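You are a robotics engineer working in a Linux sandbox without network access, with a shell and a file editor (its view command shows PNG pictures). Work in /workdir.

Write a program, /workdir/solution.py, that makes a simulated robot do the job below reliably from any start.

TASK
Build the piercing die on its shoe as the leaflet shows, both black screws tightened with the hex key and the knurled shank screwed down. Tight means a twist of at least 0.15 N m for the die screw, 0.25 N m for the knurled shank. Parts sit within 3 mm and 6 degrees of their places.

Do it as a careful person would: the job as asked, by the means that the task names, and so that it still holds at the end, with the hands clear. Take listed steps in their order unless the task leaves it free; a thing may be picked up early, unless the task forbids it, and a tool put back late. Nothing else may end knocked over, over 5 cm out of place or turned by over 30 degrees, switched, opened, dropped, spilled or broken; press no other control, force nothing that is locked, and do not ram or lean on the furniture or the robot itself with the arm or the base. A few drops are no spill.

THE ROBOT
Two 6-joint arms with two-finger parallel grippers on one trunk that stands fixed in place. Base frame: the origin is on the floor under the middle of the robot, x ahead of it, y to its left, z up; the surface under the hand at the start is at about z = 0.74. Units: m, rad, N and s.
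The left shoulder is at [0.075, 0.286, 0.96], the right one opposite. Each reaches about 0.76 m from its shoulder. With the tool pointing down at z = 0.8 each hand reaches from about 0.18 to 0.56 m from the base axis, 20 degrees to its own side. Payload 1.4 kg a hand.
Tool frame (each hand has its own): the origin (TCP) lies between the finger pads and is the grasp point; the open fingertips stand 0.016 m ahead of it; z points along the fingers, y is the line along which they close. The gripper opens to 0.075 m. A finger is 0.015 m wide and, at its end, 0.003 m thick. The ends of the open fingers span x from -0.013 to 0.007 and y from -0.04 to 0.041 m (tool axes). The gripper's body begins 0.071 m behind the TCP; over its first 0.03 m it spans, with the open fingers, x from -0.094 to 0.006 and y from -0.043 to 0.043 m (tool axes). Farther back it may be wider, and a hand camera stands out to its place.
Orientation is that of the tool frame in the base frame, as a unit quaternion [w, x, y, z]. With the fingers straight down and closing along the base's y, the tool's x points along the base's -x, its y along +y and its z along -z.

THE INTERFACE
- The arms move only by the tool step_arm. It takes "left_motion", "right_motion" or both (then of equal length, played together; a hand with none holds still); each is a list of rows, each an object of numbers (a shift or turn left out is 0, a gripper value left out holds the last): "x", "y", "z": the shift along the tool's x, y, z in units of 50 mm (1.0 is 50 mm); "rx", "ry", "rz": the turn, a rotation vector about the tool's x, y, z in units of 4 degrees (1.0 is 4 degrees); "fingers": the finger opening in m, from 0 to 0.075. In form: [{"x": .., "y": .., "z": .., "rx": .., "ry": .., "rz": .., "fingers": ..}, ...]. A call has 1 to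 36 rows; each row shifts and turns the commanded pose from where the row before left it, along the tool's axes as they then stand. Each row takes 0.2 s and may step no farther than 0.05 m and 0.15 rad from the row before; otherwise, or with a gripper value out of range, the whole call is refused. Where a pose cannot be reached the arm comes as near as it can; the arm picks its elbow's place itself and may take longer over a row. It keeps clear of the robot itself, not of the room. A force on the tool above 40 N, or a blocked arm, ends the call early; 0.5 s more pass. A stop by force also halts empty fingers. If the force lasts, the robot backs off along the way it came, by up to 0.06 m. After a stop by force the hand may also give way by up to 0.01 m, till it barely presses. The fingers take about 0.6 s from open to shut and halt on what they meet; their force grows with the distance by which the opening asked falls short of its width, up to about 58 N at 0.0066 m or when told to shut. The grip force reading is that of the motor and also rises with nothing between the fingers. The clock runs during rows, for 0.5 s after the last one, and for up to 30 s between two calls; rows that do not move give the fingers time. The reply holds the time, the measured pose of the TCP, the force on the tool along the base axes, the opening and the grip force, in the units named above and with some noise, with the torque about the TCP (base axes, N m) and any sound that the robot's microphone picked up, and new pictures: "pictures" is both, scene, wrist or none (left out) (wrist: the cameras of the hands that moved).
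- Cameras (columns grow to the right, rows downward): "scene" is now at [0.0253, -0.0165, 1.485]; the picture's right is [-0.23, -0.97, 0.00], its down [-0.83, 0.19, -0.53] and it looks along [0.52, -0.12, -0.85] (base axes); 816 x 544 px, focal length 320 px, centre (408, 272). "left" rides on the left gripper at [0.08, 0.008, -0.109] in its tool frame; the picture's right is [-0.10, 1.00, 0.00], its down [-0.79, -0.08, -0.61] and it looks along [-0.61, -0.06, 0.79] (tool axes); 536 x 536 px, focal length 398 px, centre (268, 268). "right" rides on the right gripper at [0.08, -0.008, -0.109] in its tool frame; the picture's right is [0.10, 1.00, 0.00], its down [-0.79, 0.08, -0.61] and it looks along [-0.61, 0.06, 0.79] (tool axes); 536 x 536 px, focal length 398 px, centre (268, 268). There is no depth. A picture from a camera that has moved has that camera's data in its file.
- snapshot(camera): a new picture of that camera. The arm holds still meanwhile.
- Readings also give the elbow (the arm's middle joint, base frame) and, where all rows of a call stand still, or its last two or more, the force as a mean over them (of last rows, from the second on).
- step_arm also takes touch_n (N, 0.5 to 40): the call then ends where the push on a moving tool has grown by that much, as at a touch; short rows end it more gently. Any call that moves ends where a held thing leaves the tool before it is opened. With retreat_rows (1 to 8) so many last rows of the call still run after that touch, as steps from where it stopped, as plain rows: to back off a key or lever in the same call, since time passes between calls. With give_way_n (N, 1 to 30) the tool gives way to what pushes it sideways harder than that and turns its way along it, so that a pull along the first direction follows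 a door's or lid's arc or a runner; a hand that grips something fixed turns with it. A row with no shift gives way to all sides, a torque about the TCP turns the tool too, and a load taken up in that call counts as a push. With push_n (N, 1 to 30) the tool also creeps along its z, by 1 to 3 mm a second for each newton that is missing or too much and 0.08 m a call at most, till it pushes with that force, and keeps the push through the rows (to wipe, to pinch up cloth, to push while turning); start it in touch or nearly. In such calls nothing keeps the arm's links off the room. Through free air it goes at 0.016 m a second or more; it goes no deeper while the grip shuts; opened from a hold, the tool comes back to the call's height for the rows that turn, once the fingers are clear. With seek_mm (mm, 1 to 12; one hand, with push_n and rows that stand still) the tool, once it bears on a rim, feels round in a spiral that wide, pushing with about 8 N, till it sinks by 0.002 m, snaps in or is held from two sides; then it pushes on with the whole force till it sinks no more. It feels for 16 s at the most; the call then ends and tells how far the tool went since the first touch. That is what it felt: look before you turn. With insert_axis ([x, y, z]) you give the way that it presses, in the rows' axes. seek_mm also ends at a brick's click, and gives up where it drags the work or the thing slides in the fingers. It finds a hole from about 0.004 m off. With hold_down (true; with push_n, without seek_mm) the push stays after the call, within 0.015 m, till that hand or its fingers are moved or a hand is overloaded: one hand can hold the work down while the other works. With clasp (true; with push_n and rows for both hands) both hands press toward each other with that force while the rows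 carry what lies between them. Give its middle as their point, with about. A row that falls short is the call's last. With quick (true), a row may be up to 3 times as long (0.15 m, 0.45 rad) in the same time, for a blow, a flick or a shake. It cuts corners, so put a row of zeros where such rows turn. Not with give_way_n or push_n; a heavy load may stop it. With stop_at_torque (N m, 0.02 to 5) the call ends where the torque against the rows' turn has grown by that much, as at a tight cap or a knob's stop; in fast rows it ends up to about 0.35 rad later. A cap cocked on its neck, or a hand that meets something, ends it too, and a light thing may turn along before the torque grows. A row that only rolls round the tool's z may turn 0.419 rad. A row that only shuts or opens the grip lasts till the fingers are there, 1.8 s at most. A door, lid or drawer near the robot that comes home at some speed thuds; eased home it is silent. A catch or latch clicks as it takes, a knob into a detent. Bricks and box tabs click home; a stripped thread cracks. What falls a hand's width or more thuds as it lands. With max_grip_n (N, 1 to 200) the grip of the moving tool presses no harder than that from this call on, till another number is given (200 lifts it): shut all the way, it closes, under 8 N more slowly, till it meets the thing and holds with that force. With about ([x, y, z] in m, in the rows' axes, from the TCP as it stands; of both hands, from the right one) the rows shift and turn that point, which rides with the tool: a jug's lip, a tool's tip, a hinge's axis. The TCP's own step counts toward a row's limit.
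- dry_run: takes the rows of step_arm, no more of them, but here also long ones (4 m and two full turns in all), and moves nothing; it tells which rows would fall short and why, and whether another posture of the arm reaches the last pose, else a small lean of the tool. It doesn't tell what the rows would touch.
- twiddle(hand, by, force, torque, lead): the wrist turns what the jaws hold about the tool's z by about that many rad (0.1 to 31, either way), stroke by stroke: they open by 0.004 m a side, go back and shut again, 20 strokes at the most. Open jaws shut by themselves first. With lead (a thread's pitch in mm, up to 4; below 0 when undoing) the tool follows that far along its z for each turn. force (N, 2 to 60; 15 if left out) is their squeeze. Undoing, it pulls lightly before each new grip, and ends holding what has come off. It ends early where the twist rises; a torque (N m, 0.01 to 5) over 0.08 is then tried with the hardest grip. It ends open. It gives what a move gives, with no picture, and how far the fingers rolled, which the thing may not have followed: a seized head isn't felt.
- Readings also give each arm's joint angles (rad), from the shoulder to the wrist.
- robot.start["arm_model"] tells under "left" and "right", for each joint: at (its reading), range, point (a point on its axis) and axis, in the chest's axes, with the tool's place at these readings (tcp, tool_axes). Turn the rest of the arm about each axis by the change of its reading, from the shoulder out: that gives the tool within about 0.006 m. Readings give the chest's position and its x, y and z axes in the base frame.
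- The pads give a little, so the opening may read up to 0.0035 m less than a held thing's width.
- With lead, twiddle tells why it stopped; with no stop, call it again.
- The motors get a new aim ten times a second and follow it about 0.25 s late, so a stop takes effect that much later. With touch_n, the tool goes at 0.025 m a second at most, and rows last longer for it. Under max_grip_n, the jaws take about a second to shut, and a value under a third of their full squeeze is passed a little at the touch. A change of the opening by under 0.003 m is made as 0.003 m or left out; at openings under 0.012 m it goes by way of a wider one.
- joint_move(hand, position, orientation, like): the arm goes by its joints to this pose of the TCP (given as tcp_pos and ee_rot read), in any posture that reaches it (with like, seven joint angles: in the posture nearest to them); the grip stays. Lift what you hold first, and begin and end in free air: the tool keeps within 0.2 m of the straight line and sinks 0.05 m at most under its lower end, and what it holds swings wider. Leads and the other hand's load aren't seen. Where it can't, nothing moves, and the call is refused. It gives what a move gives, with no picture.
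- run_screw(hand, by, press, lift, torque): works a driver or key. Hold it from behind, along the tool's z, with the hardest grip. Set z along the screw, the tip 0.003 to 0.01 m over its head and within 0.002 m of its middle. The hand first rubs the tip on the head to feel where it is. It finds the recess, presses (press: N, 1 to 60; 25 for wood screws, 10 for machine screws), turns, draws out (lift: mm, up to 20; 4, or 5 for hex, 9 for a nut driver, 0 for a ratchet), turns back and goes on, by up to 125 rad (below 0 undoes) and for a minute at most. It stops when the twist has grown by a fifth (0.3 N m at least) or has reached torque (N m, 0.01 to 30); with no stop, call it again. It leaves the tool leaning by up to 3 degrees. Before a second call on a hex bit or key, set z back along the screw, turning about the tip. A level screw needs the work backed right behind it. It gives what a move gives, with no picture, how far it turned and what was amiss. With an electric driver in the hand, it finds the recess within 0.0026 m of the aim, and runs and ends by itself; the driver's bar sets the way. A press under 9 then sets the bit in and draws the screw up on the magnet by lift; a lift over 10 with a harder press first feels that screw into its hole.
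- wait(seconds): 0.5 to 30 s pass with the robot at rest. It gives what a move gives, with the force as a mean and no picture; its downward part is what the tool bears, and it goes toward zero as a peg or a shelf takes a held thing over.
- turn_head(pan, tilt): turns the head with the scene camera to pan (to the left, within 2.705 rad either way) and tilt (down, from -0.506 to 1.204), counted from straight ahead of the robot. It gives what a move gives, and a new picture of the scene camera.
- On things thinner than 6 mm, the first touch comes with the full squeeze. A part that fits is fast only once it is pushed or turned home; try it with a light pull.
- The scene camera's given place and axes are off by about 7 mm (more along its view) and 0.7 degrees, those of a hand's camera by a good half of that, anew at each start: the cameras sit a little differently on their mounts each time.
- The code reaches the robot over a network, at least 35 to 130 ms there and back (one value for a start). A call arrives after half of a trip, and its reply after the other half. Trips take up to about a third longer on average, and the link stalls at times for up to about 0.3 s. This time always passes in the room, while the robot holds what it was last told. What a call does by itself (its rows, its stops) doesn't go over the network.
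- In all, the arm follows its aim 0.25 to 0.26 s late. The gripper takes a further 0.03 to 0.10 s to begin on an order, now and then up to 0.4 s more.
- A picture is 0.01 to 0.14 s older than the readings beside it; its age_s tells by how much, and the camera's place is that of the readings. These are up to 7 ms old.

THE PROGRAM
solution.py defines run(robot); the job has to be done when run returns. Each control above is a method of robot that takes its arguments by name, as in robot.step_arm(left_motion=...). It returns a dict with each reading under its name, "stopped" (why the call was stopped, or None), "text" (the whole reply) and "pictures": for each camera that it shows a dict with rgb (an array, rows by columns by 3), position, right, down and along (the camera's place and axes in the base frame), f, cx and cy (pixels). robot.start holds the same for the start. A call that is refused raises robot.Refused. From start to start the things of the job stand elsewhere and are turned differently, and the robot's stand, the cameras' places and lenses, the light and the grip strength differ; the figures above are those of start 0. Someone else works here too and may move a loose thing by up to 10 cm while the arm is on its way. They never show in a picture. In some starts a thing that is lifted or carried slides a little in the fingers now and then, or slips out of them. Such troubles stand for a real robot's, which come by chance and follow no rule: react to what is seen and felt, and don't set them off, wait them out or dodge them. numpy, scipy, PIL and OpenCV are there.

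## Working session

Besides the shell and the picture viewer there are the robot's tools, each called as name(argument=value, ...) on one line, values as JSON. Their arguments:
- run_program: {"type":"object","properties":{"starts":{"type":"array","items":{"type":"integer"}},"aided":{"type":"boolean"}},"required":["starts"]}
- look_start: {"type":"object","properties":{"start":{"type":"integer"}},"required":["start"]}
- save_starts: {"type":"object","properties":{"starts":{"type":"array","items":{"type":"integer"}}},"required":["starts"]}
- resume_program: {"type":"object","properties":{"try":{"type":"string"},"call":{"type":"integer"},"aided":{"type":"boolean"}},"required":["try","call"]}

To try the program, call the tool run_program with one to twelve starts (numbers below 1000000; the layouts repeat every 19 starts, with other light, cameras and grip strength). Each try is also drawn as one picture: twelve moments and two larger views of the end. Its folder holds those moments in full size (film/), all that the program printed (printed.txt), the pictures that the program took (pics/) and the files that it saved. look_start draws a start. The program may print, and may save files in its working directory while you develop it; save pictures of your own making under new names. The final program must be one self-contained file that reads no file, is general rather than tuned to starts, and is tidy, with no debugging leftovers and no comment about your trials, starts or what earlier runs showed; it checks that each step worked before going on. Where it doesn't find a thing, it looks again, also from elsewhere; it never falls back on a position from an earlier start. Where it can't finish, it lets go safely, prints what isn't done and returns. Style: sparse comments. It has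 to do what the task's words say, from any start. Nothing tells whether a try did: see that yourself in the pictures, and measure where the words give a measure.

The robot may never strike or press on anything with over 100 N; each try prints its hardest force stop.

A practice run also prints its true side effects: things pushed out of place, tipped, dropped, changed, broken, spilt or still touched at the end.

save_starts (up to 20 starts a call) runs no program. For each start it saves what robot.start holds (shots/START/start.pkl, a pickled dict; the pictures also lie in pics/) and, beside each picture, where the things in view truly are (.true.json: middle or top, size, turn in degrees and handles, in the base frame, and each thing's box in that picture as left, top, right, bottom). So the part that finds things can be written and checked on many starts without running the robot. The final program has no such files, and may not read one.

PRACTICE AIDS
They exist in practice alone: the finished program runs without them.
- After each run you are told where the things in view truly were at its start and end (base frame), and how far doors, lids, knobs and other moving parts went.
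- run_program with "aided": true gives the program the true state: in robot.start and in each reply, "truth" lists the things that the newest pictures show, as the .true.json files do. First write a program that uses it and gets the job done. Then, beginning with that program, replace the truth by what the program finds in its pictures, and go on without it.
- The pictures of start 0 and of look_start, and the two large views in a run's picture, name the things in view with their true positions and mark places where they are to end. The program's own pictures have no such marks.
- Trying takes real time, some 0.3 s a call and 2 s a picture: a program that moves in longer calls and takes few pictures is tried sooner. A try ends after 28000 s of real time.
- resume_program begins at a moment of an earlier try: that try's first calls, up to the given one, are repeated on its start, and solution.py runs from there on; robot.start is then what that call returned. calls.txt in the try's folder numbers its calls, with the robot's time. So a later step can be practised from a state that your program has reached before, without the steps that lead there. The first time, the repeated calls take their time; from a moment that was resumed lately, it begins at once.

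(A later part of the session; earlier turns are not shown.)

```bash
cd /workdir; cat src/m3_things.py src/m6_survey.py
```

```text
# ---------------------------------------------------------------- things

COLOURS = ['steel', 'polished', 'black', 'brass', 'bronze', 'blue', 'grey', 'bright', 'hole', 'cream', 'red']


def ring(x, y, z, radius, count=24):
    """Points on a level circle and their tangents."""
    a = np.arange(count) * 2 * np.pi / count
    return np.c_[x + radius * np.cos(a), y + radius * np.sin(a), z + 0 * a], np.c_[-np.sin(a), np.cos(a), 0 * a]


def polygon(corners, step):
    """Points along a closed polygon and their tangents."""
    sides = np.roll(corners, -1, 0) - corners
    ends = np.r_[0, np.cumsum(norm(sides, axis=1))]
    count = max(int(ends[-1] / step), 8)
    at = (np.arange(count) + 0.5) * ends[-1] / count
    i = np.searchsorted(ends, at) - 1
    tangents = unit(sides[i])
    return corners[i] + tangents * (at - ends[i])[:, None], tangents


class Solid:
    """An upright cylinder (one size) or slab with cut corners (two sizes), from z0 to z1."""

    def __init__(self, z0, z1, size, colour, corner=0.0, chamfer=0.6, at=np.eye(4)):
        self.round = np.isscalar(size)
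        self.half = np.r_[np.ones(2) * size, z1 - z0] / 2
        self.pose = at @ shift(z=(z0 + z1) / 2)
        self.colour, self.corner, self.chamfer = colour, corner, chamfer
        h = self.half[2]
        self.vertices = np.vstack([self.section(z, inset) for z, inset in
                                   ((-h, chamfer), (chamfer - h, 0), (h - chamfer, 0), (h, chamfer))])

    def section(self, z, inset=0.0):
        a, b = self.half[:2] - inset
        if self.round:
            return apply(self.pose, ring(0, 0, z, a)[0])
        c = max(self.corner, 0.1)
        half = np.array([(a, b - c), (a - c, b), (c - a, b), (-a, b - c)])
        return apply(self.pose, np.c_[np.vstack([half, -half]), np.full(8, z)])

    def surface(self, step):
        """Points on the solid, and their normals times the area that each stands for."""
        a, b, h = self.half
        levels = max(round(2 * h / step), 2)
        points, normals = [], []
        for z in ((np.arange(levels) + 0.5) / levels * 2 - 1) * h:
            around, tangents = polygon(self.section(z), step)
            points.append(around)
            normals.append(np.cross(tangents, self.pose[:3, 2]) * norm(np.diff(around, axis=0), axis=1).max() * 2 * h / levels)
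        fine = min(step * 0.7, a / 2.6)
        x, y = np.meshgrid(*(np.arange(0.5 - round(w / fine), round(w / fine)) * w / round(w / fine) for w in (a, b)))
        inside = np.hypot(x, y) < a if self.round else abs(x) + abs(y) < a + b - self.corner
        for s in (-1, 1):
            points.append(apply(self.pose, np.c_[x[inside], y[inside], np.full(inside.sum(), s * h)]))
            normals.append(np.tile(s * self.pose[:3, 2] * 4 * a * b / x.size, (inside.sum(), 1)))
        return np.vstack(points), np.vstack(normals)


class Shape:
    """Solids, and the mouths (x, y, z, radius) of the holes in their top faces."""

    def __init__(self, solids, holes=()):
        self.solids, self.holes = solids, np.reshape(holes, (-1, 4))
        self.vertices = np.vstack([s.vertices for s in solids])
        self.height = self.vertices[:, 2].max()
        self.radius = norm(self.vertices[:, :2], axis=1).max()
        self.round = all(s.round for s in solids)
        self.skin = np.vstack([polygon(s.section(z), 8 + self.radius / 10)[0] for s in solids
                               for z in np.linspace(-s.half[2], s.half[2], 2 + int(s.half[2] / 8))])
        faces = [s.surface(1.6 + (self.radius + self.height / 4) / 14) for s in solids]
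        self.points, self.normals = (np.vstack(column) for column in zip(*faces))
        self.colours = np.repeat([COLOURS.index(s.colour) for s in solids], [len(f[0]) for f in faces])
        for x, y, z, radius in self.holes:
            mouth = (norm(self.points[:, :2] - (x, y), axis=1) < radius) & (self.normals[:, 2] != 0)
            self.colours[mouth] = COLOURS.index('hole')


def turned(*steps, bore=0):
    """A round part from its (length, diameter, colour) steps, foot first."""
    levels = np.cumsum([0] + [step[0] for step in steps])
    solids = [Solid(z0, z1, d, colour) for z0, z1, (_, d, colour) in zip(levels, levels[1:], steps)]
    return Shape(solids, [(0, 0, levels[-1], bore / 2)] if bore else ())


def drilled(size, corner, height, colour, holes, extras=()):
    return Shape([Solid(0, height, size, colour, corner, 0.3), *extras], [(x, y, height, r) for x, y, r in holes])


def clamps(x, size, height, colour):
    return [solid for s in (-1, 1) for solid in (Solid(0, height, size, colour, at=shift(s * x)),
                                                 Solid(height, height + 7, 15, colour, at=shift(s * x)))]


PINS, SCREWS = ((-23, 18), (23, -18)), ((23, 18), (-23, -18))
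PILLARS, PUNCHES = ((-58, 0), (58, 0)), ((-12.5, 0), (12.5, 0))
RACK_HOLES = ((-75, 55, 8.4), (-25, 55, 8.4), (25, 55, 5.4), (75, 55, 5.4), (-75, 0, 5.4), (-25, 0, 5.4),
              (25, 0, 4), (75, 0, 4), (-50, -55, 4.4), (0, -55, 8.4), (50, -55, 8.4))
LEAN = shift(z=4) @ rot_y(np.pi / 6)


def holes(places, radius):
    return [(x, y, radius) for x, y in places]


SHAPES = {
    'shoe': drilled((180, 100), 6, 25, 'grey', holes(PILLARS, 9) + holes(PINS, 5.9) + holes(SCREWS, 4.85),
                    clamps(104, (28, 40), 8, 'grey')),
    'rack': drilled((200, 165), 4, 25, 'cream', RACK_HOLES, clamps(111, (22, 22), 5, 'cream')),
    'block': drilled((68, 56), 3, 16, 'grey', holes(PINS, 6.1) + holes(SCREWS, 4.9) + holes(PUNCHES, 9.1)),
    'plate': drilled((160, 50), 5, 18, 'bright', holes(PILLARS, 13.1) + holes(PUNCHES, 6.1) + [(0, 0, 5.1)]),
    'pin': turned((35, 10, 'steel')),
    'button': turned((16, 16, 'brass'), (9, 19, 'brass'), bore=10.5),
    'screw': turned((21, 8, 'black'), (8, 13, 'black')),
    'pillar': turned((110, 16, 'polished')),
    'spring': turned((50, 32, 'blue'), bore=18),
    'bush': turned((18, 24, 'bronze'), (9, 30, 'bronze'), bore=17),
    'punch': turned((37, 10, 'steel'), (10, 14, 'black')),
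    'shank': turned((16, 7, 'black'), (10, 44, 'black'), (37, 20, 'steel')),
    'stand': drilled((50, 50), 3, 25, 'cream', [(0, 0, 4.4)], clamps(35, (20, 20), 4, 'cream')),
    'key': Shape([Solid(0, 100, 6.2, 'black'), Solid(100, 118, (80, 18), 'red', 3, 2.5)]),
    'leaflet': Shape([Solid(0, 300, (150, 423), 'cream', at=LEAN @ shift(74)), Solid(0, 4, (300, 423), 'cream', at=shift(149))]),
    'card': Shape([Solid(-1, 0, (297, 420), 'cream', chamfer=0)]),
    'die': Shape([Solid(25, 116, (160, 50), 'grey')]),
    'hand': Shape([Solid(-85, -45, (104, 96), 'black', at=shift(-44)), Solid(-215, -85, 80, 'black', at=shift(-44)),
                   Solid(-130, -98, (110, 50), 'black', at=shift(50))]),
    'trunk': Shape([Solid(45, 116, (260, 850), 'grey', at=shift(38)), Solid(110, 800, 110, 'grey'),
                    *[Solid(110, 260, 120, 'grey', at=shift(60, y)) for y in (-300, 300)]]),
}


PARTS = {'pin': 2, 'block': 1, 'button': 2, 'screw': 2, 'pillar': 2, 'spring': 2, 'plate': 1, 'bush': 2, 'punch': 2,
         'shank': 1, 'key': 1}
REVERSIBLE = ('pin', 'pillar', 'spring')
# How far from upright a part comes to rest on a flat top, in degrees.
RESTS = {'pin': (0, 90), 'block': (0,), 'button': (0, 85, 180), 'screw': (81, 180), 'pillar': (90,),
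         'spring': (0, 90), 'plate': (0,), 'bush': (0, 81, 180), 'punch': (0, 87), 'shank': (108,), 'key': (90,)}


def resting(kind, tilt):
    """Pose of a part that rests at the origin."""
    T = (rot_x if kind == 'key' else rot_y)(rad(tilt)) @ shift(z=-SHAPES[kind].height / 2)
    return shift(z=-apply(T, SHAPES[kind].vertices)[:, 2].min()) @ T


class Thing:
    seat = None

    def __init__(self, kind, pose):
        self.kind, self.shape, self.pose = kind, SHAPES[kind], pose
        self.firm = kind not in PARTS

    @property
    def middle(self):
        return apply(self.pose, UP * self.shape.height / 2)

    @property
    def top(self):
        """Height of the level face on which a part may lie, or None."""
        if self.firm and self.kind in ('shoe', 'rack', 'block', 'plate'):
            return self.pose[2, 3] + self.shape.holes[0, 2]


def whole_hand(arm):
    """A hand with its fingers, as a thing that may be in the way of a view."""
    hand, fingers = Thing('hand', arm.pose), []
    for z, side in product(range(16, -56, -6), (-1, 1)):
        low, thick = (np.interp(5 - z, -FINGER[:, 0], FINGER[:, i]) for i in (1, 2))
        fingers.append(Solid(z - 8, z + 2, (11 - low, thick + 3), 'black',
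                             at=shift((7 + low) / 2, side * (arm.width + thick + 1) / 2)))
    hand.shape = Shape(hand.shape.solids + fingers)
    return hand


class Obstacles:
    """Distances to the solids of some things."""

    def __init__(self, things):
        solids = [(t.pose @ s.pose, s) for t in things for s in t.shape.solids]
        self.back = np.array([inverse(T)[:3] for T, _ in solids]).reshape(-1, 3, 4)
        self.half = np.array([s.half for _, s in solids]).reshape(-1, 3, 1)
        self.round = np.array([s.round for _, s in solids], bool)

    def each(self, points, chosen=slice(None)):
        back, half, is_round = self.back[chosen], self.half[chosen], self.round[chosen]
        local = abs(back[:, :, :3] @ points.T + back[:, :, 3:])
        local[is_round, 0] = np.hypot(local[is_round, 0], local[is_round, 1])
        local[is_round, 1] = 0
        local -= half
        return np.where(local.max(1) > 0, np.sqrt((np.maximum(local, 0) ** 2).sum(1)), local.max(1))

    def distance(self, points, horizon=30.0):
        """Distance of each point to the nearest solid, up to the horizon."""
        centre = points.mean(0)
        near = self.each(centre[None])[:, 0] < norm(points - centre, axis=1).max() + horizon
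        return self.each(points, near).min(0, initial=horizon)

    def hidden(self, points, eye):
        """Which points lie behind a solid, seen from the eye."""
        start = self.back[:, :, :3] @ points.T + self.back[:, :, 3:]
        ray = self.back[:, :, :3] @ unit(eye - points).T
        ray[abs(ray) < 1e-9] = 1e-9
        half = self.half - 0.9
        a, b = (-half - start) / ray, (half - start) / ray
        enter, leave = np.minimum(a, b), np.maximum(a, b)
        s, r = start[self.round, :2], ray[self.round, :2]
        square = (r * r).sum(1)
        nearest = -(s * r).sum(1) / square
        room = nearest ** 2 - ((s * s).sum(1) - half[self.round, 0] ** 2) / square
        chord = np.where(room > 0, np.sqrt(abs(room)), -1)
        enter[self.round, 0], leave[self.round, 0] = nearest - chord, nearest + chord
        return (np.maximum(enter.max(1), 0) < np.minimum(leave.min(1), norm(eye - points, axis=1))).any(0)


# ---------------------------------------------------------------- getting to know the bench

class Surveyor(Body):
    """Finds the things on the bench and keeps track of them."""

    @property
    def key(self):
        return next((t for t in self.things if t.kind == 'key'), None)

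    def find_fixtures(self):
        for arm in self.arms:
            self.park(arm)
        for pan in (0, -0.35, 0.35, -0.7, 0.7):
            scene = View(self.take(self.robot.turn_head(pan=pan, tilt=1.0))['pictures']['scene'])
            found = [Overview(scene).find(kind) for kind in ('shoe', 'rack', 'key', 'leaflet')]
            if all(found):
                self.scene = scene
                self.shoe, self.rack, _, self.leaflet = found
                self.things += found
                return
        raise Trouble('the shoe, the rack, the key and the leaflet were not all found')

    def calibrate(self):
        fixtures = [self.shoe, self.rack]
        self.calibration = calibration = Calibration(self.arms, fixtures)
        obstacles = Obstacles(self.things)
        self.views = []
        for arm in self.arms:
            cloud, choices = self.cloud(arm, 75), []
            for thing in fixtures * 2000:
                T = self.aim(arm, apply(thing.pose, UP * 25), *self.random.uniform((230, -100, -30, -30), (520, 100, 45, 30)))
                if T[0, 3] > 200 and arm.margin(T) > 0.1 and self.gap(cloud, T, obstacles, 60) > 25:
                    choices.append((T, thing, arm.joints_for(T), inverse(T @ arm.eye) @ thing.pose))
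                    if len(choices) > 100:
                        break
            note(arm.name, 'choices', len(choices))  #dbg
            views, good = [], 0
            while choices and good < 9 and len(views) < 14:
                T, thing, _, _ = choices.pop(np.argmax([calibration.gain(arm, *c[1:], good) for c in choices]))
                if not self.visit(arm, T):
                    continue
                views.append(self.look(arm))
                LOG.append(('cal', arm.name, thing.kind, views[-1].rgb, arm.q, arm.slack, arm.width))  #dbg
                if calibration.add(views[-1], thing, self.others(thing)) is not None:
                    calibration.solve()
                    good += 1
            if len(views) > 3 and (tips := find_fingertips(views)) is not None:
                calibration.tips.append((views[0], tips))
            self.views += views
            self.park(arm)
        calibration.solve(3)
        for arm in self.arms: e = arm.error; note(arm.name, np.degrees(e[:11]), e[11:14], np.degrees(e[14:16]), e[17:20], np.degrees(e[20:]))  #dbg
        note('resid', np.median(abs(np.array(calibration.residuals)), 0), [np.r_[t.pose[:2, 3], yaw_of(t.pose) * 57.3] for t in fixtures])  #dbg

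    def map_bench(self):
        """Sets the scene picture right by the calibrated shoe and rack, and finds the rest of the fixed things."""
        overview = Overview(self.scene)
        seen, true = [], []
        for thing in (self.shoe, self.rack):
            pose = overview.find(thing.kind).pose
            pose = Fit([self.scene], thing, pose, sliding(thing, pose, 4, 0.04), (), (3, 2, 2)).pose
            corners = thing.shape.solids[0].section(thing.shape.solids[0].half[2])
            seen.append(self.scene.project(apply(pose, corners)))
            true.append(apply(thing.pose, corners))
        seen, true, first = np.vstack(seen), np.vstack(true), self.scene.pose
        spread = np.r_[[15] * 3, [0.03] * 3]

        def misses(x):
            self.scene.pose = first @ twist(x * spread)
            return np.r_[(self.scene.project(true) - seen).ravel() / 1.5, x]

        misses(least_squares(misses, np.zeros(6)).x)
        overview = Overview(self.scene)
        self.bench = overview.bench().astype(float)
        self.bench[self.bench[:, 0] > self.bench[:, 0].mean(), 0] -= 45  # posts stand on its back edge
        for thing in (self.key, self.leaflet):
            thing.pose = (overview.find(thing.kind) or thing).pose
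        self.key.pose = flat(*self.key.pose[:2, 3], yaw_of(self.shoe.pose), 6)
        self.stand = Thing('stand', shift(z=-6) @ self.key.pose)
        self.things.append(self.stand)

    def on_bench(self, points, inset):
        outline = self.bench.astype(np.float32)
        return np.array([cv2.pointPolygonTest(outline, (float(p[0]), float(p[1])), True) > inset for p in points])

    def sweep(self, points, times=1.5, arms=None):
        """Takes pictures till each point has been seen some times, from near and from different sides."""
        obstacles = Obstacles(self.others())
        choices, worth, rays = [], [], []
        for arm in arms or self.arms:
            cloud = self.cloud(arm, 75)
            for point in points[self.random.integers(len(points), size=min(500, 150 + 5 * len(points)))]:
                T = self.aim(arm, point, *self.random.uniform((200, -80, -25, -15), (440, 80, 35, 15)))
                if arm.margin(T) > 0.05 and self.gap(cloud, T, obstacles) > 15:
                    camera = T @ arm.eye
                    local = apply(inverse(camera), points)
                    u, v = (local[:, :2] / np.maximum(local[:, 2:], 1) * 398).T
                    clear = (abs(u) < 235) & (v > -235) & ((v < -75) | (abs(u) < 70) & (v < 100))
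                    clear &= ~obstacles.hidden(points, camera[:3, 3])
                    choices.append((arm, T))
                    rays.append(unit(camera[:3, 3] - points))
                    worth.append(clear * np.clip(4 * rays[-1][:, 2] - 1.6, 0, 1)
                                 * np.interp(norm(local, axis=1), (200, 380, 520), (1, 0.8, 0)))
        worth, rays = np.array(worth), np.array(rays)
        need, chosen = np.full(len(points), float(times)), []
        while choices and len(chosen) < 36:
            gains = (worth * np.minimum(need, 1)).sum(1)
            best = gains.argmax()
            if gains[best] < 0.1 + len(points) / 160:
                break
            chosen.append(choices[best])
            need = np.maximum(need - worth[best], 0)
            worth = worth * np.where(((rays * rays[best]).sum(2) > 0.94) & (worth[best] > 0.3), 0.15, 1)
            worth[best] = 0
        views = []
        for arm, T in sorted(chosen, key=lambda c: (c[0].side, c[0].solve(c[1])[0])):
            if self.visit(arm, T):
                views.append(self.look(arm))
                LOG.append(('pic', arm.name, 'sweep', views[-1].rgb, arm.q, arm.slack, arm.width))  #dbg
        note('sweep', len(points), len(views), (need > 0.5).sum(), (need >= times).sum())  #dbg
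        return views

    def locate_key(self):
        around = apply(self.stand.pose, [(x, y, z) for x, z in ((-35, 126), (35, 126), (-40, 20), (40, 20)) for y in (-20, 20)])
        views = self.sweep(around, 2.5)
        others = self.others(self.key, self.stand)
        evidence = [Evidence(view, self.bench, others) for view in views]
        for thing, span in ((self.key, 32), (self.stand, 16)):
            guess = Guess(thing.kind, thing.pose, evidence, others).search(span, rad(8))
            pose = guess.thing.pose
            fit = Fit(views, thing, pose, sliding(thing, pose, 3, 0.05, 1), others)
            note(thing.kind, guess.quality, guess.cover, fit.share, pose[:3, 3] - thing.pose[:3, 3], fit.pose[:3, 3], yaw_of(fit.pose) * 57.3)  #dbg
            self.stand.pose = flat(*fit.pose[:2, 3], yaw_of(self.shoe.pose))
            thing.pose = fit.pose
            others.append(thing)
        self.home = Thing('key', self.key.pose)
        for view in views: shot(self, view, 'key', self.key, self.stand, half=200)  #dbg
        return views

    def locate_leaflet(self, views):
        face = LEAN @ shift(z=148.5) @ rot_y(-np.pi / 2)
        card = Thing('card', self.leaflet.pose @ shift(-5) @ face)
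        fit = Fit(views, card, card.pose, sliding(card, card.pose, 6, 0.03, 1), self.others(self.leaflet), (10, 6, 4, 2, 2))
        note('leaflet', fit.share, fit.count, fit.moved)  #dbg
        self.leaflet.pose = (fit.pose if fit.share > 0.3 else card.pose) @ inverse(face)

    def fixed(self):
        return [t for t in self.things if t.firm or t.kind == 'key']

    def take_stock(self):
        views = self.locate_key() + self.sweep(self.bench_points())
        for view in self.views:
            view.update()
        self.locate_leaflet(self.views + views)
        self.identify(self.views + views, np.r_[self.bench.min(0), self.bench.max(0)], (None,))
        for _ in range(2):
            if self.missing():
                self.search(self.shoe.middle, np.inf, 0)
        self.headroom = 0.0

    def missing(self):
        return Counter(PARTS) - Counter(t.kind for t in self.things)

    def identify(self, views, box, supports):
        evidence = [Evidence(view, self.bench, self.things) for view in views]
        self.things += [g.thing for g in recognise(self.missing(), evidence, self.things, box, supports)]

    def search(self, centre, radius, doubt):
        """Looks around a point for the missing parts, and for those that were thought to lie within doubt of it."""
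        self.things = [t for t in self.things if t in self.fixed() or norm((t.middle - centre)[:2]) >= doubt]
        supports = [t for t in self.things if t.top and norm((t.middle - centre)[:2]) < radius + 100]
        points = np.vstack([self.bench_points(), *(apply(t.pose, t.shape.skin[-16:] * (0.7, 0.7, 0)) + UP * 35 for t in supports)])
        headroom, self.headroom = self.headroom, max(self.headroom, 75)
        views = self.sweep(points[norm((points - centre)[:, :2], axis=1) < radius + 30], 2.2)
        self.headroom = headroom
        box = np.r_[np.maximum(self.bench.min(0), centre[:2] - radius - 60), np.minimum(self.bench.max(0), centre[:2] + radius + 60)]
        self.identify(views, box, (None, *supports))

    def find_again(self, thing):
        self.things.remove(thing)
        for radius, doubt in ((130, 130), (300, 130), (np.inf, 0), (np.inf, np.inf)):
            self.search(thing.middle, radius, doubt)
            if not self.missing():
                return

    def bench_points(self):
        """Places on the bench within reach and in front of the leaflet."""
        grid = np.mgrid[150:1000:30, -1100:1100:30, 15:16].reshape(3, -1).T.astype(float)
        reach = np.min([norm(grid[:, :2] - arm.base[:2], axis=1) for arm in self.arms], 0)
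        return grid[self.on_bench(grid, 15) & (reach < 700) & (Obstacles(self.things).distance(grid) > 3)]
```

```bash
cd /workdir; cat src/m4_edges.py src/m4d_parts.py
```

```text
# ---------------------------------------------------------------- edge fitting

def edge_points(view, thing, pose, others):
    """Points and tangents, in the thing's frame, of the edges that the view should show."""
    to_camera = inverse(view.pose) @ pose
    eye = inverse(to_camera)[:3, 3]
    shape = thing.shape
    step = max(4 * norm(eye) / view.f, shape.radius / 22)
    lines = []
    if shape.round or thing.kind == 'key':
        for solid in shape.solids:
            hull = cv2.convexHull(view.pixels(apply(to_camera, solid.vertices)).astype(np.float32), returnPoints=False)
            lines.append(polygon(solid.vertices[hull[:, 0]], step))
    if thing.kind != 'key':
        top = shape.solids[-1 if shape.round else 0]
        if eye[2] > shape.height + 0.2 * norm(eye):
            lines.append(polygon(top.section(top.half[2], top.chamfer), step))
            lines += [ring(*hole, 20) for hole in shape.holes]
    if not lines:
        return np.zeros((0, 3)), np.zeros((0, 3))
    points, tangents = (np.vstack(column) for column in zip(*lines))
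    if thing.kind == 'spring':  # its coil ends lie under its full height
        points[:, 2] = points[:, 2].clip(3, shape.height - 3)
    world = apply(pose, points)
    seen = view.shows(view.project(world))
    seen &= ~Obstacles([Thing(thing.kind, pose), *others, *view.screens]).hidden(world, view.pose[:3, 3])
    return points[seen], tangents[seen]


def find_edges(image, pixels, normals, reach):
    """Offset along each normal to the strongest edge nearby, and its strength."""
    s = np.arange(-reach - 1, reach + 1.01, 0.5)
    profile = sample(image, pixels[:, None] + s[:, None] * normals[:, None])
    slope, s = norm(profile[:, 2:] - profile[:, :-2], axis=2), s[1:-1]
    k = np.argmax((slope * np.exp(-0.5 * (s / reach) ** 2))[:, 1:-1], 1) + 1
    a, b, c = (slope[np.arange(len(k)), k + j] for j in (-1, 0, 1))
    return s[k] + 0.5 * np.clip(0.5 * (a - c) / np.minimum(a - 2 * b + c, -1e-6), -1, 1), b


class Group:
    """Things that keep their places to each other, in the frame of a point near them."""

    def __init__(self, members, point):
        self.members, self.pose = members, shift(*point)

    def edges(self, view, pose, others):
        lines = []
        for thing in self.members:
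            local = inverse(self.pose) @ thing.pose
            points, tangents = edge_points(view, thing, pose @ local, [t for t in others if t is not thing])
            lines.append((apply(local, points), tangents @ local[:3, :3].T))
        return (np.vstack(column) for column in zip(*lines))


def motions(views, thing, pose, freedom):
    """How a thing moves in each view, and last in the world: by its freedom, and by each camera's play."""
    count = freedom.shape[1]
    ways = np.zeros((len(views) + 1, 6, count + 3 * len(views)))
    ways[..., :count] = freedom
    for i, view in enumerate(views):
        columns, play = slice(count + 3 * i, count + 3 * i + 3), pose[:3, :3].T @ view.play
        ways[i, :3, columns] -= play
        if view.carries is thing:
            ways[:, :3, columns] += play
    return ways


class Fit:
    """A thing's pose fitted to edges in some views.

    The pose moves along the columns of freedom (twists in the thing's frame, each as long as its
    expected error). Gives the share of edge points that were matched, and the information gained.
    """

    def __init__(self, views, thing, pose, freedom, others=(), reaches=(6, 4, 2, 2), start=0.0):
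        ways = motions(views, thing, pose, freedom)
        moved = np.zeros(ways.shape[2]) + start
        self.poses, self.share = [pose @ twist(x) for x in ways @ moved], 0.0
        images = [view.image for view in views]
        for reach in reaches:
            terms = [self.match(*seen, thing, others, reach) for seen in zip(views, images, self.poses)]
            J, offsets, strength = (np.concatenate(column) for column in zip(*terms))
            self.count = len(offsets)
            if self.count < 12:
                self.share = 0.0
                break
            A, step = np.vstack([term[0] @ way for term, way in zip(terms, ways)]), np.zeros_like(moved)
            for scale in (reach / 1.5, reach / 3, reach / 5, reach / 5):
                weights = np.clip(strength / 6 - 0.4, 0, 1) / (scale ** 2 + (offsets - A @ step) ** 2) / 4
                covariance = np.linalg.inv(A.T * weights @ A + np.eye(len(step)))
                step = covariance @ (A.T * weights @ offsets - moved)
            moved += step
            self.poses = [T @ twist(x) for T, x in zip(self.poses, ways @ step)]
            self.share = np.mean((abs(offsets - A @ step) < 0.8) & (strength > 4))
            self.information, self.covariance = J.T * weights @ J, ways[-1] @ covariance @ ways[-1].T
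        self.pose = self.poses[-1]
        self.moved = moved[:freedom.shape[1]]  #dbg

    @staticmethod
    def match(view, image, pose, thing, others, reach):
        if isinstance(thing, Group):
            points, tangents = thing.edges(view, pose, others)
        else:
            points, tangents = edge_points(view, thing, pose, others)
        T = inverse(view.pose) @ pose
        local = apply(T, points)
        pixels = view.pixels(local)
        normals = unit(view.pixels(apply(T, points + 0.1 * tangents)) - pixels)[:, ::-1] * (-1, 1)
        offsets, strength = find_edges(image, pixels, normals, reach)
        depth = np.maximum(local[:, 2:], 1)
        pull = np.c_[normals, -(normals * local[:, :2] / depth).sum(1)] * view.f / depth @ T[:3, :3]
        return np.c_[pull, np.cross(points, pull)], offsets, strength


def wide_fit(views, thing, pose, freedom, others, random):
    """The better of the fits from a pose and from the most promising one farther off."""
    ways, outlines = motions(views, thing, pose, freedom), []
    for view in views:
        points, tangents = (a[::2] for a in edge_points(view, thing, pose, others))
        along = unit(view.project(apply(pose, points + 0.1 * tangents)) - view.project(apply(pose, points)))
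        outlines.append((points, 1.5 * along[:, ::-1] * (-1, 1), cv2.GaussianBlur(view.image, (0, 0), 1)))
    best = np.zeros(ways.shape[2])
    for block in (slice(freedom.shape[1]), slice(freedom.shape[1], None)) * 2:
        draws = np.tile(best, (1200, 1))
        draws[1:, block] = random.normal(size=draws[1:, block].shape) * random.uniform(0.3, 3, (1199, 1))
        score = -1.5 * (draws ** 2).sum(1)
        for view, way, (points, across, image) in zip(views, ways, outlines):
            moves = (draws @ way.T)[:, None]
            pixels = view.project(apply(pose, points + moves[..., :3] + np.cross(moves[..., 3:], points)))
            score += np.minimum(norm(sample(image, pixels + across) - sample(image, pixels - across), axis=2), 30).sum(1)
        best = draws[score.argmax()]
    near, far = (Fit(views, thing, pose, freedom, others, (6, 3, 2, 2), start) for start in (0, best))
    note('    wide', near.share, near.count, far.share, far.count)  #dbg
    return far if far.share * far.count ** 0.5 > 1.03 * near.share * near.count ** 0.5 else near


def freedom(pose, *motions):
    """Twists in a thing's frame for motions in the world: (direction, size) or (axis, size, point)."""
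    columns = [np.r_[np.multiply(m[0], m[1]), 0, 0, 0] if len(m) == 2
               else m[1] * np.r_[np.cross(m[2], m[0]), m[0]] for m in motions]
    return adjoint(inverse(pose)) @ np.array(columns).T


def sliding(thing, pose, mm, angle, lift=0.01):
    middle = apply(pose, UP * thing.shape.height / 2)
    return freedom(pose, ((1, 0, 0), mm), ((0, 1, 0), mm), (UP, lift), (UP, angle, middle))


def loose(mm, angle):
    return np.diag([mm] * 3 + [angle] * 3)


def register(view, thing, others, span):
    """Fits the pose of a big thing that may lie span pixels from where it is expected."""
    if span < 8:
        return Fit([view], thing, thing.pose, loose(3, 0.015), others, (span, 3, 2, 2))
    image = view.image
    slope = np.sqrt((cv2.Sobel(image, -1, 1, 0) ** 2 + cv2.Sobel(image, -1, 0, 1) ** 2).sum(2))
    slope = cv2.GaussianBlur(np.minimum(slope, 100), (0, 0), 2) * view.free
    offsets = np.mgrid[-span:span + 1:2, -span:span + 1:2].reshape(2, -1).T
    fits = []
    for turn in (0, -0.05, 0.05) if span > 25 else (0,):
        pose = thing.pose @ rot_z(turn)
        points = edge_points(view, thing, pose, others)[0]
        if len(points):
            best = offsets[sample(slope, view.project(apply(pose, points)) + offsets[:, None]).mean(1).argmax()]
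            pose = shift(*view.pose[:3, :2] @ best * apply(inverse(view.pose), pose[:3, 3])[2] / view.f) @ pose
        fits.append(Fit([view], thing, pose, loose(15, 0.05), others, (8, 6, 4, 3, 2, 2)))
    return max(fits, key=lambda fit: fit.share)


# ---------------------------------------------------------------- recognising parts

# Tones relative to the wood, as mixtures of (weight, mean, spread). Each colour has two looks: where it
# mirrors the room and where it mirrors the bench.
BACKGROUND = [(0.8, (0, 0, 0), (0.08, 0.05, 0.025)), (0.2, (-0.2, 0, 0), (0.2, 0.08, 0.04))]
LOOKS = {
    'steel': ([(1, (0.1, -0.55, -0.05), (0.4, 0.25, 0.07))], [(1, (-0.2, 0.0, 0), (0.17, 0.1, 0.04))]),
    'polished': ([(1, (0.1, -0.55, -0.05), (0.4, 0.25, 0.07))],
                 [(0.4, (-0.2, 0, 0), (0.17, 0.1, 0.04)), (0.6, (0.05, -0.35, 0), (0.17, 0.13, 0.04))]),
    'black': ([(1, (-0.9, -0.6, -0.05), (0.45, 0.2, 0.08))], [(1, (-1.3, -0.3, 0), (0.4, 0.25, 0.08))]),
    'brass': ([(1, (-0.3, 0.7, 0.3), (0.45, 0.35, 0.14))], [(1, (-0.7, 1.1, 0.35), (0.3, 0.4, 0.15))]),
    'bronze': ([(1, (-0.3, 0.6, 0.02), (0.45, 0.35, 0.11))], [(1, (-0.8, 1.2, 0.08), (0.3, 0.45, 0.18))]),
    'blue': ([(1, (-0.4, -1.7, 0), (0.6, 0.4, 0.15))], [(1, (-0.9, -1.6, 0), (0.6, 0.4, 0.15))]),
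    'grey': ([(1, (-0.1, -0.65, -0.03), (0.35, 0.13, 0.05))], [(1, (-0.7, -0.2, 0), (0.3, 0.2, 0.05))]),
    'bright': ([(1, (0.4, -0.6, -0.03), (0.3, 0.13, 0.05))], [(1, (-0.3, -0.1, 0), (0.25, 0.15, 0.05))]),
    'hole': ([(1, (-1, 0, 0), (0.7, 0.5, 0.15))],) * 2,
    'cream': ([(1, (0.4, -0.4, 0), (0.2, 0.1, 0.05))], [(1, (0, -0.3, 0), (0.25, 0.15, 0.05))]),
    'red': ([(1, (-0.5, 0.9, -0.7), (0.35, 0.4, 0.2))],) * 2,
}
TONE_LOW, TONE_STEP, TONE_BINS = np.array([-2.8, -3.0, -1.3]), np.array([0.08, 0.05, 0.03]), (52, 110, 75)


def tone_index(tones):
    bins = np.clip((tones - TONE_LOW) / TONE_STEP + 0.5, 0, np.subtract(TONE_BINS, 1)).astype(np.int32)
    return (bins[..., 0] * TONE_BINS[1] + bins[..., 1]) * TONE_BINS[2] + bins[..., 2]


def likelihood_table(mixture, floor):
    table = np.full(TONE_BINS, floor)
    for weight, mean, spread in mixture:
        a, b, c = (np.exp(-0.5 * ((low + step * np.arange(n) - m) / s) ** 2) / s / 2.507
                   for low, step, n, m, s in zip(TONE_LOW, TONE_STEP, TONE_BINS, mean, spread))
        table += weight * a[:, None, None] * b[:, None] * c
    return np.log(table).ravel().astype(np.float32)


EMPTY = likelihood_table(BACKGROUND, 0.03)
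TABLES = np.array([likelihood_table(look, 0.02) for colour in COLOURS for look in LOOKS[colour]])
USUAL = np.array([np.exp(t) @ np.clip(t - EMPTY, -4, 4) / np.exp(t).sum() for t in TABLES]).clip(0.1)


class Evidence:
    """For each pixel of a view: how much likelier it shows a part's colour than the bare top behind it."""

    def __init__(self, view, bench, things):
        self.view = view
        tones = log_tones(view.image)
        labels = np.zeros(view.free.shape, np.uint8)
        x, y = np.meshgrid(*(np.arange(n, dtype=np.float32) for n in labels.shape[::-1]))
        ground = view.on_plane(np.dstack([x, y]), 0)[..., :2]
        reach = np.hypot(ground[..., 0] - 60, abs(ground[..., 1]) - 300)
        sides = bench[[1, 3]] - bench[0]
        margins = (0.5 - abs((ground - bench[0]) @ np.linalg.inv(sides) - 0.5)) * norm(sides, axis=1)
        labels[(margins.min(-1) > 20) & (reach < 790)] = 1
        self.tops = {1: None}
        for number, thing in enumerate(sorted(things, key=lambda t: t.top or t.pose[2, 3] + t.shape.height), 2):
            for solid in thing.shape.solids:
                self.paint(labels, apply(thing.pose, solid.vertices), 0, 14 if thing.kind == 'trunk' else 3)
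            if thing.top:
                slab = thing.shape.solids[0]
                self.paint(labels, apply(thing.pose, slab.section(slab.half[2], 4)), number, 0)
                for x, y, z, radius in thing.shape.holes:
                    self.paint(labels, apply(thing.pose, ring(x, y, z, radius + 1)[0]), 0, 2)
                self.tops[number] = thing
        labels *= view.free
        small, few = tones[2::4, 2::4], labels[2::4, 2::4]
        if (few == 1).sum() > 1500 or view.arm.wood is None:
            tone = wood_tone(small[few == 1])
            view.arm.wood = view.arm.wood if tone is None else tone
        wood = self.local_tone(small, few == 1, view.arm.wood if view.arm.wood is not None else (4.8, 0.6, 0.05))
        behind = wood.copy()
        for number in np.unique(few[few > 1]):
            there = labels == number
            behind[there] = self.local_tone(small, few == number, np.median(small[few == number], 0))[there]
        self.index = tone_index(tones - wood)
        self.empty = EMPTY[tone_index(tones - behind)].astype(np.float16)
        self.labels, self.valid = labels, labels > 0

    def local_tone(self, small, chosen, usual):
        change = small - usual
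        weight = (chosen & (abs(change) < (0.6, 0.25, 0.1)).all(-1)).astype(np.float32)
        mean = cv2.GaussianBlur(change * weight[..., None], (0, 0), 7) / (cv2.GaussianBlur(weight, (0, 0), 7)[..., None] + 0.02)
        return cv2.resize((mean + usual).astype(np.float32), self.view.free.shape[::-1])

    def paint(self, image, points, value, border):
        local = apply(inverse(self.view.pose), points)
        ahead, behind = local[local[:, 2] >= 20], local[local[:, 2] < 20]
        if len(ahead):
            cut = [a + (b - a) * (a[2] - 20) / (a[2] - b[2]) for a in ahead for b in behind]
            hull = cv2.convexHull(np.round(self.view.pixels(np.vstack([ahead, *cut]))).astype(np.int32))
            cv2.fillConvexPoly(image, hull, value)
            if border:
                cv2.polylines(image, [hull], True, value, 2 * border)

    def odds(self, looks, rows, columns):
        return np.clip(TABLES[looks, self.index[rows, columns]] - self.empty[rows, columns], -4, 4) * self.valid[rows, columns]

    def over(self, support, look):
        """An image of the log odds where a support is behind, and of that mask."""
        mask = self.valid & np.isin(self.labels, [n for n, top in self.tops.items() if top is support])
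        return np.dstack([self.odds(look, slice(None), slice(None)) * mask, mask]).astype(np.float32)

    def at(self, points, looks):
        """Log odds at points of the world, and whether they tell anything."""
        columns, rows = np.moveaxis(np.clip(self.view.project(points) + 0.5, 0, len(self.valid) - 1).astype(int), -1, 0)
        return self.odds(looks, rows, columns), self.valid[rows, columns]


def visible_surface(eye, thing, obstacles):
    """Points of a thing that face the eye, with their projected areas and looks."""
    points = apply(thing.pose, thing.shape.points)
    normals, to_eye = thing.shape.normals @ thing.pose[:3, :3].T, unit(eye - points)
    area = (normals * to_eye).sum(1)
    mirrored = 2 * area * normals[:, 2] / (normals ** 2).sum(1) - to_eye[:, 2]
    seen = area > 0
    seen[seen] = ~obstacles.hidden(points[seen], eye)
    return points[seen], area[seen], 2 * thing.shape.colours[seen] + (mirrored[seen] < -0.1)


class Guess:
    """A thing at a pose, weighed against the evidence of some views."""

    def __init__(self, kind, pose, evidence, others, most=5):
        self.thing, self.others = Thing(kind, pose), others
        middle = self.thing.middle
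        probes = apply(pose, self.thing.shape.points[::9])
        ranked = [(e.at(probes, 0)[1].mean() ** 2 / norm(e.view.pose[:3, 3] - middle), e) for e in evidence]
        self.evidence = [e for worth, e in sorted(ranked, key=lambda r: -r[0])[:most] if worth > 0]
        self.weigh()

    def weigh(self, moves=np.eye(4)[None], most=400):
        """Makes the best of some moves in the world."""
        obstacles = Obstacles([self.thing, *self.others])
        total, usual, cover = np.zeros((3, len(moves)))
        for e in self.evidence:
            points, area, looks = visible_surface(e.view.pose[:3, 3], self.thing, obstacles)
            stride = len(points) // most + 1
            points, area, looks = points[::stride], area[::stride] * stride, looks[::stride]
            odds, valid = e.at(points @ moves[:, :3, :3].transpose(0, 2, 1) + moves[:, None, :3, 3], looks)
            total += odds @ area
            usual += valid @ (area * USUAL[looks])
            cover += valid @ (area * USUAL[looks]) / max(area @ USUAL[looks], 1)
        best = total.argmax()
        self.thing.pose = moves[best] @ self.thing.pose
        self.cover = cover[best]
        self.score, self.quality = total[best] / (cover[best] + 0.3), total[best] / (usual[best] + 30)
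        return self

    def search(self, span, turn):
        """Slides and turns it on its support, from coarse to fine."""
        shape = self.thing.shape
        upright = shape.round and abs(self.thing.pose[2, 2]) > 0.99
        step, swivel = max(span / 4, 0.5), min(turn / 2, rad(20 if shape.round else 12))
        while step > 0.4:
            offsets = np.arange(-span, span + 0.01, step)
            yaws = [0] if upright or not turn else np.arange(-turn, turn + 1e-6, swivel)
            middle = self.thing.middle
            turns = np.array([about(middle, yaw) for yaw in yaws])
            moves = np.repeat(turns, len(offsets) ** 2, 0)
            moves[:, :2, 3] += np.tile(list(product(offsets, offsets)), (len(turns), 1))
            self.weigh(moves, max(40, 15000 // len(moves)))
            span, step, turn, swivel = step, step / 2, turn and swivel, swivel / 2
        return self.weigh()

    def or_reversed(self):
        """The better of this guess and, for a lying part, the one with the ends swapped."""
        thing = self.thing
        if abs(thing.pose[2, 2]) > 0.9 or thing.kind in REVERSIBLE:
            return self
        pose = about(thing.middle, np.pi) @ thing.pose
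        rival = Guess(thing.kind, pose, self.evidence, self.others, 8).search(thing.shape.height / 4, rad(20))
        return max(self, rival, key=lambda guess: guess.score)


def peaks(evidence, support, look, z, box, blur):
    """Places at height z inside a box (x0, y0, x1, y1) where the views agree on a look."""
    size = (int((box[2] - box[0]) / 2), int((box[3] - box[1]) / 2))
    total = np.zeros((*size[::-1], 2), np.float32)
    for e in evidence:
        T, view = inverse(e.view.pose) @ shift(box[0], box[1], z), e.view
        camera = np.array([[view.f, 0, view.centre[0]], [0, view.f, view.centre[1]], [0, 0, 1]])
        total += cv2.warpPerspective(e.over(support, look), camera @ T[:3, [0, 1, 3]] * (2, 2, 1), size,
                                     flags=cv2.INTER_LINEAR | cv2.WARP_INVERSE_MAP)
    mean = cv2.GaussianBlur(total[..., 0] / (total[..., 1] + 1.2), (0, 0), blur / 2)
    reach = int(blur) * 2 + 5
    rows, columns = np.nonzero((mean == cv2.dilate(mean, np.ones((reach, reach)))) & (mean > 0.2))
    order = np.argsort(-mean[rows, columns])[:3 if support else 7]
    return np.c_[columns[order], rows[order]] * 2 + box[:2]


def guesses(kind, evidence, things, box, supports):
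    """Likely poses of a kind of part: on a support (None is the bench), or in a hole of the rack."""
    shape, found = SHAPES[kind], []
    obstacles = Obstacles(things)
    for tilt, support in product(RESTS[kind], supports):
        thing = Thing(kind, shift(z=support.top if support else 0) @ resting(kind, tilt))
        points, area, looks = visible_surface(1000 * UP, thing, Obstacles([thing]))
        look = np.bincount(looks, area * USUAL[looks]).argmax()
        anchor = np.average(points[looks == look], 0, area[looks == look])
        blur = np.sqrt(area[looks == look].sum()) / 3.5
        for x, y in peaks(evidence, support, look, anchor[2], box, blur):
            span = 5 + blur / 2 + norm(anchor[:2])
            guess = Guess(kind, shift(x, y) @ thing.pose, evidence, things, 4)
            guess = guess.search(span, np.pi if shape.round else np.pi / 2).or_reversed()
            borne = not support or Obstacles([support]).distance(np.r_[guess.thing.middle[:2], support.top][None])[0] < 3
            if borne and obstacles.distance(apply(guess.thing.pose, shape.skin)).min() > -4:
                found.append(guess)
    foot = shape.solids[0]
    for rack in (t for t in things if t.kind == ('stand' if kind == 'key' else 'rack') and foot.round):
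        for x, y, z, radius in rack.shape.holes:
            pose = rack.pose @ shift(x, y, max(6, z - 2 * foot.half[2]))
            if foot.half[0] < radius and (pose[:2, 3] > box[:2]).all() and (pose[:2, 3] < box[2:]).all():
                guess = Guess(kind, pose, evidence, things, 4)
                if guess.quality > 0:
                    found.append(guess.search(max(radius - foot.half[0], 2), np.pi / 2))
    return [g for g in found if g.quality > 0.15]


def recognise(wanted, evidence, things, box, supports=(None,)):
    """The best explanation of the evidence by the wanted numbers of parts. Uses the evidence up."""
    left, found = dict(wanted), []
    for group in (('key', 'plate', 'block', 'shank', 'spring', 'bush', 'button'), ('pillar', 'punch', 'screw', 'pin')):
        known = things + [g.thing for g in found]
        candidates = [Guess(kind, g.thing.pose, evidence, known, 8) for kind in group if left.get(kind)
                      for g in guesses(kind, evidence, known, box, supports)]
        while candidates := [g for g in candidates if left[g.thing.kind] and g.quality > 0.3 and g.cover > 0.6]:
            best = max(candidates, key=lambda g: g.score * g.quality * min(g.cover, 3))
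            note('  part', best.thing.kind, best.thing.middle, round(np.degrees(np.arccos(best.thing.pose[2, 2]))), best.quality, round(best.score), best.cover)  #dbg
            found.append(best)
            left[best.thing.kind] -= 1
            floor = apply(best.thing.pose, best.thing.shape.vertices)[:, 2].min()
            for e, solid in product(evidence, best.thing.shape.solids):
                corners = apply(best.thing.pose, solid.vertices)
                shadow = np.c_[corners[:, :2], np.full(len(corners), floor)]
                e.paint(e.valid.view(np.uint8), np.vstack([corners, shadow]), 0, 3)
            taken = Obstacles([best.thing])
            candidates = [g.weigh() if norm(g.thing.middle - best.thing.middle) < 150 else g for g in candidates
                          if taken.distance(apply(g.thing.pose, g.thing.shape.skin)).min() > -1.5 and g is not best]
    return found
```

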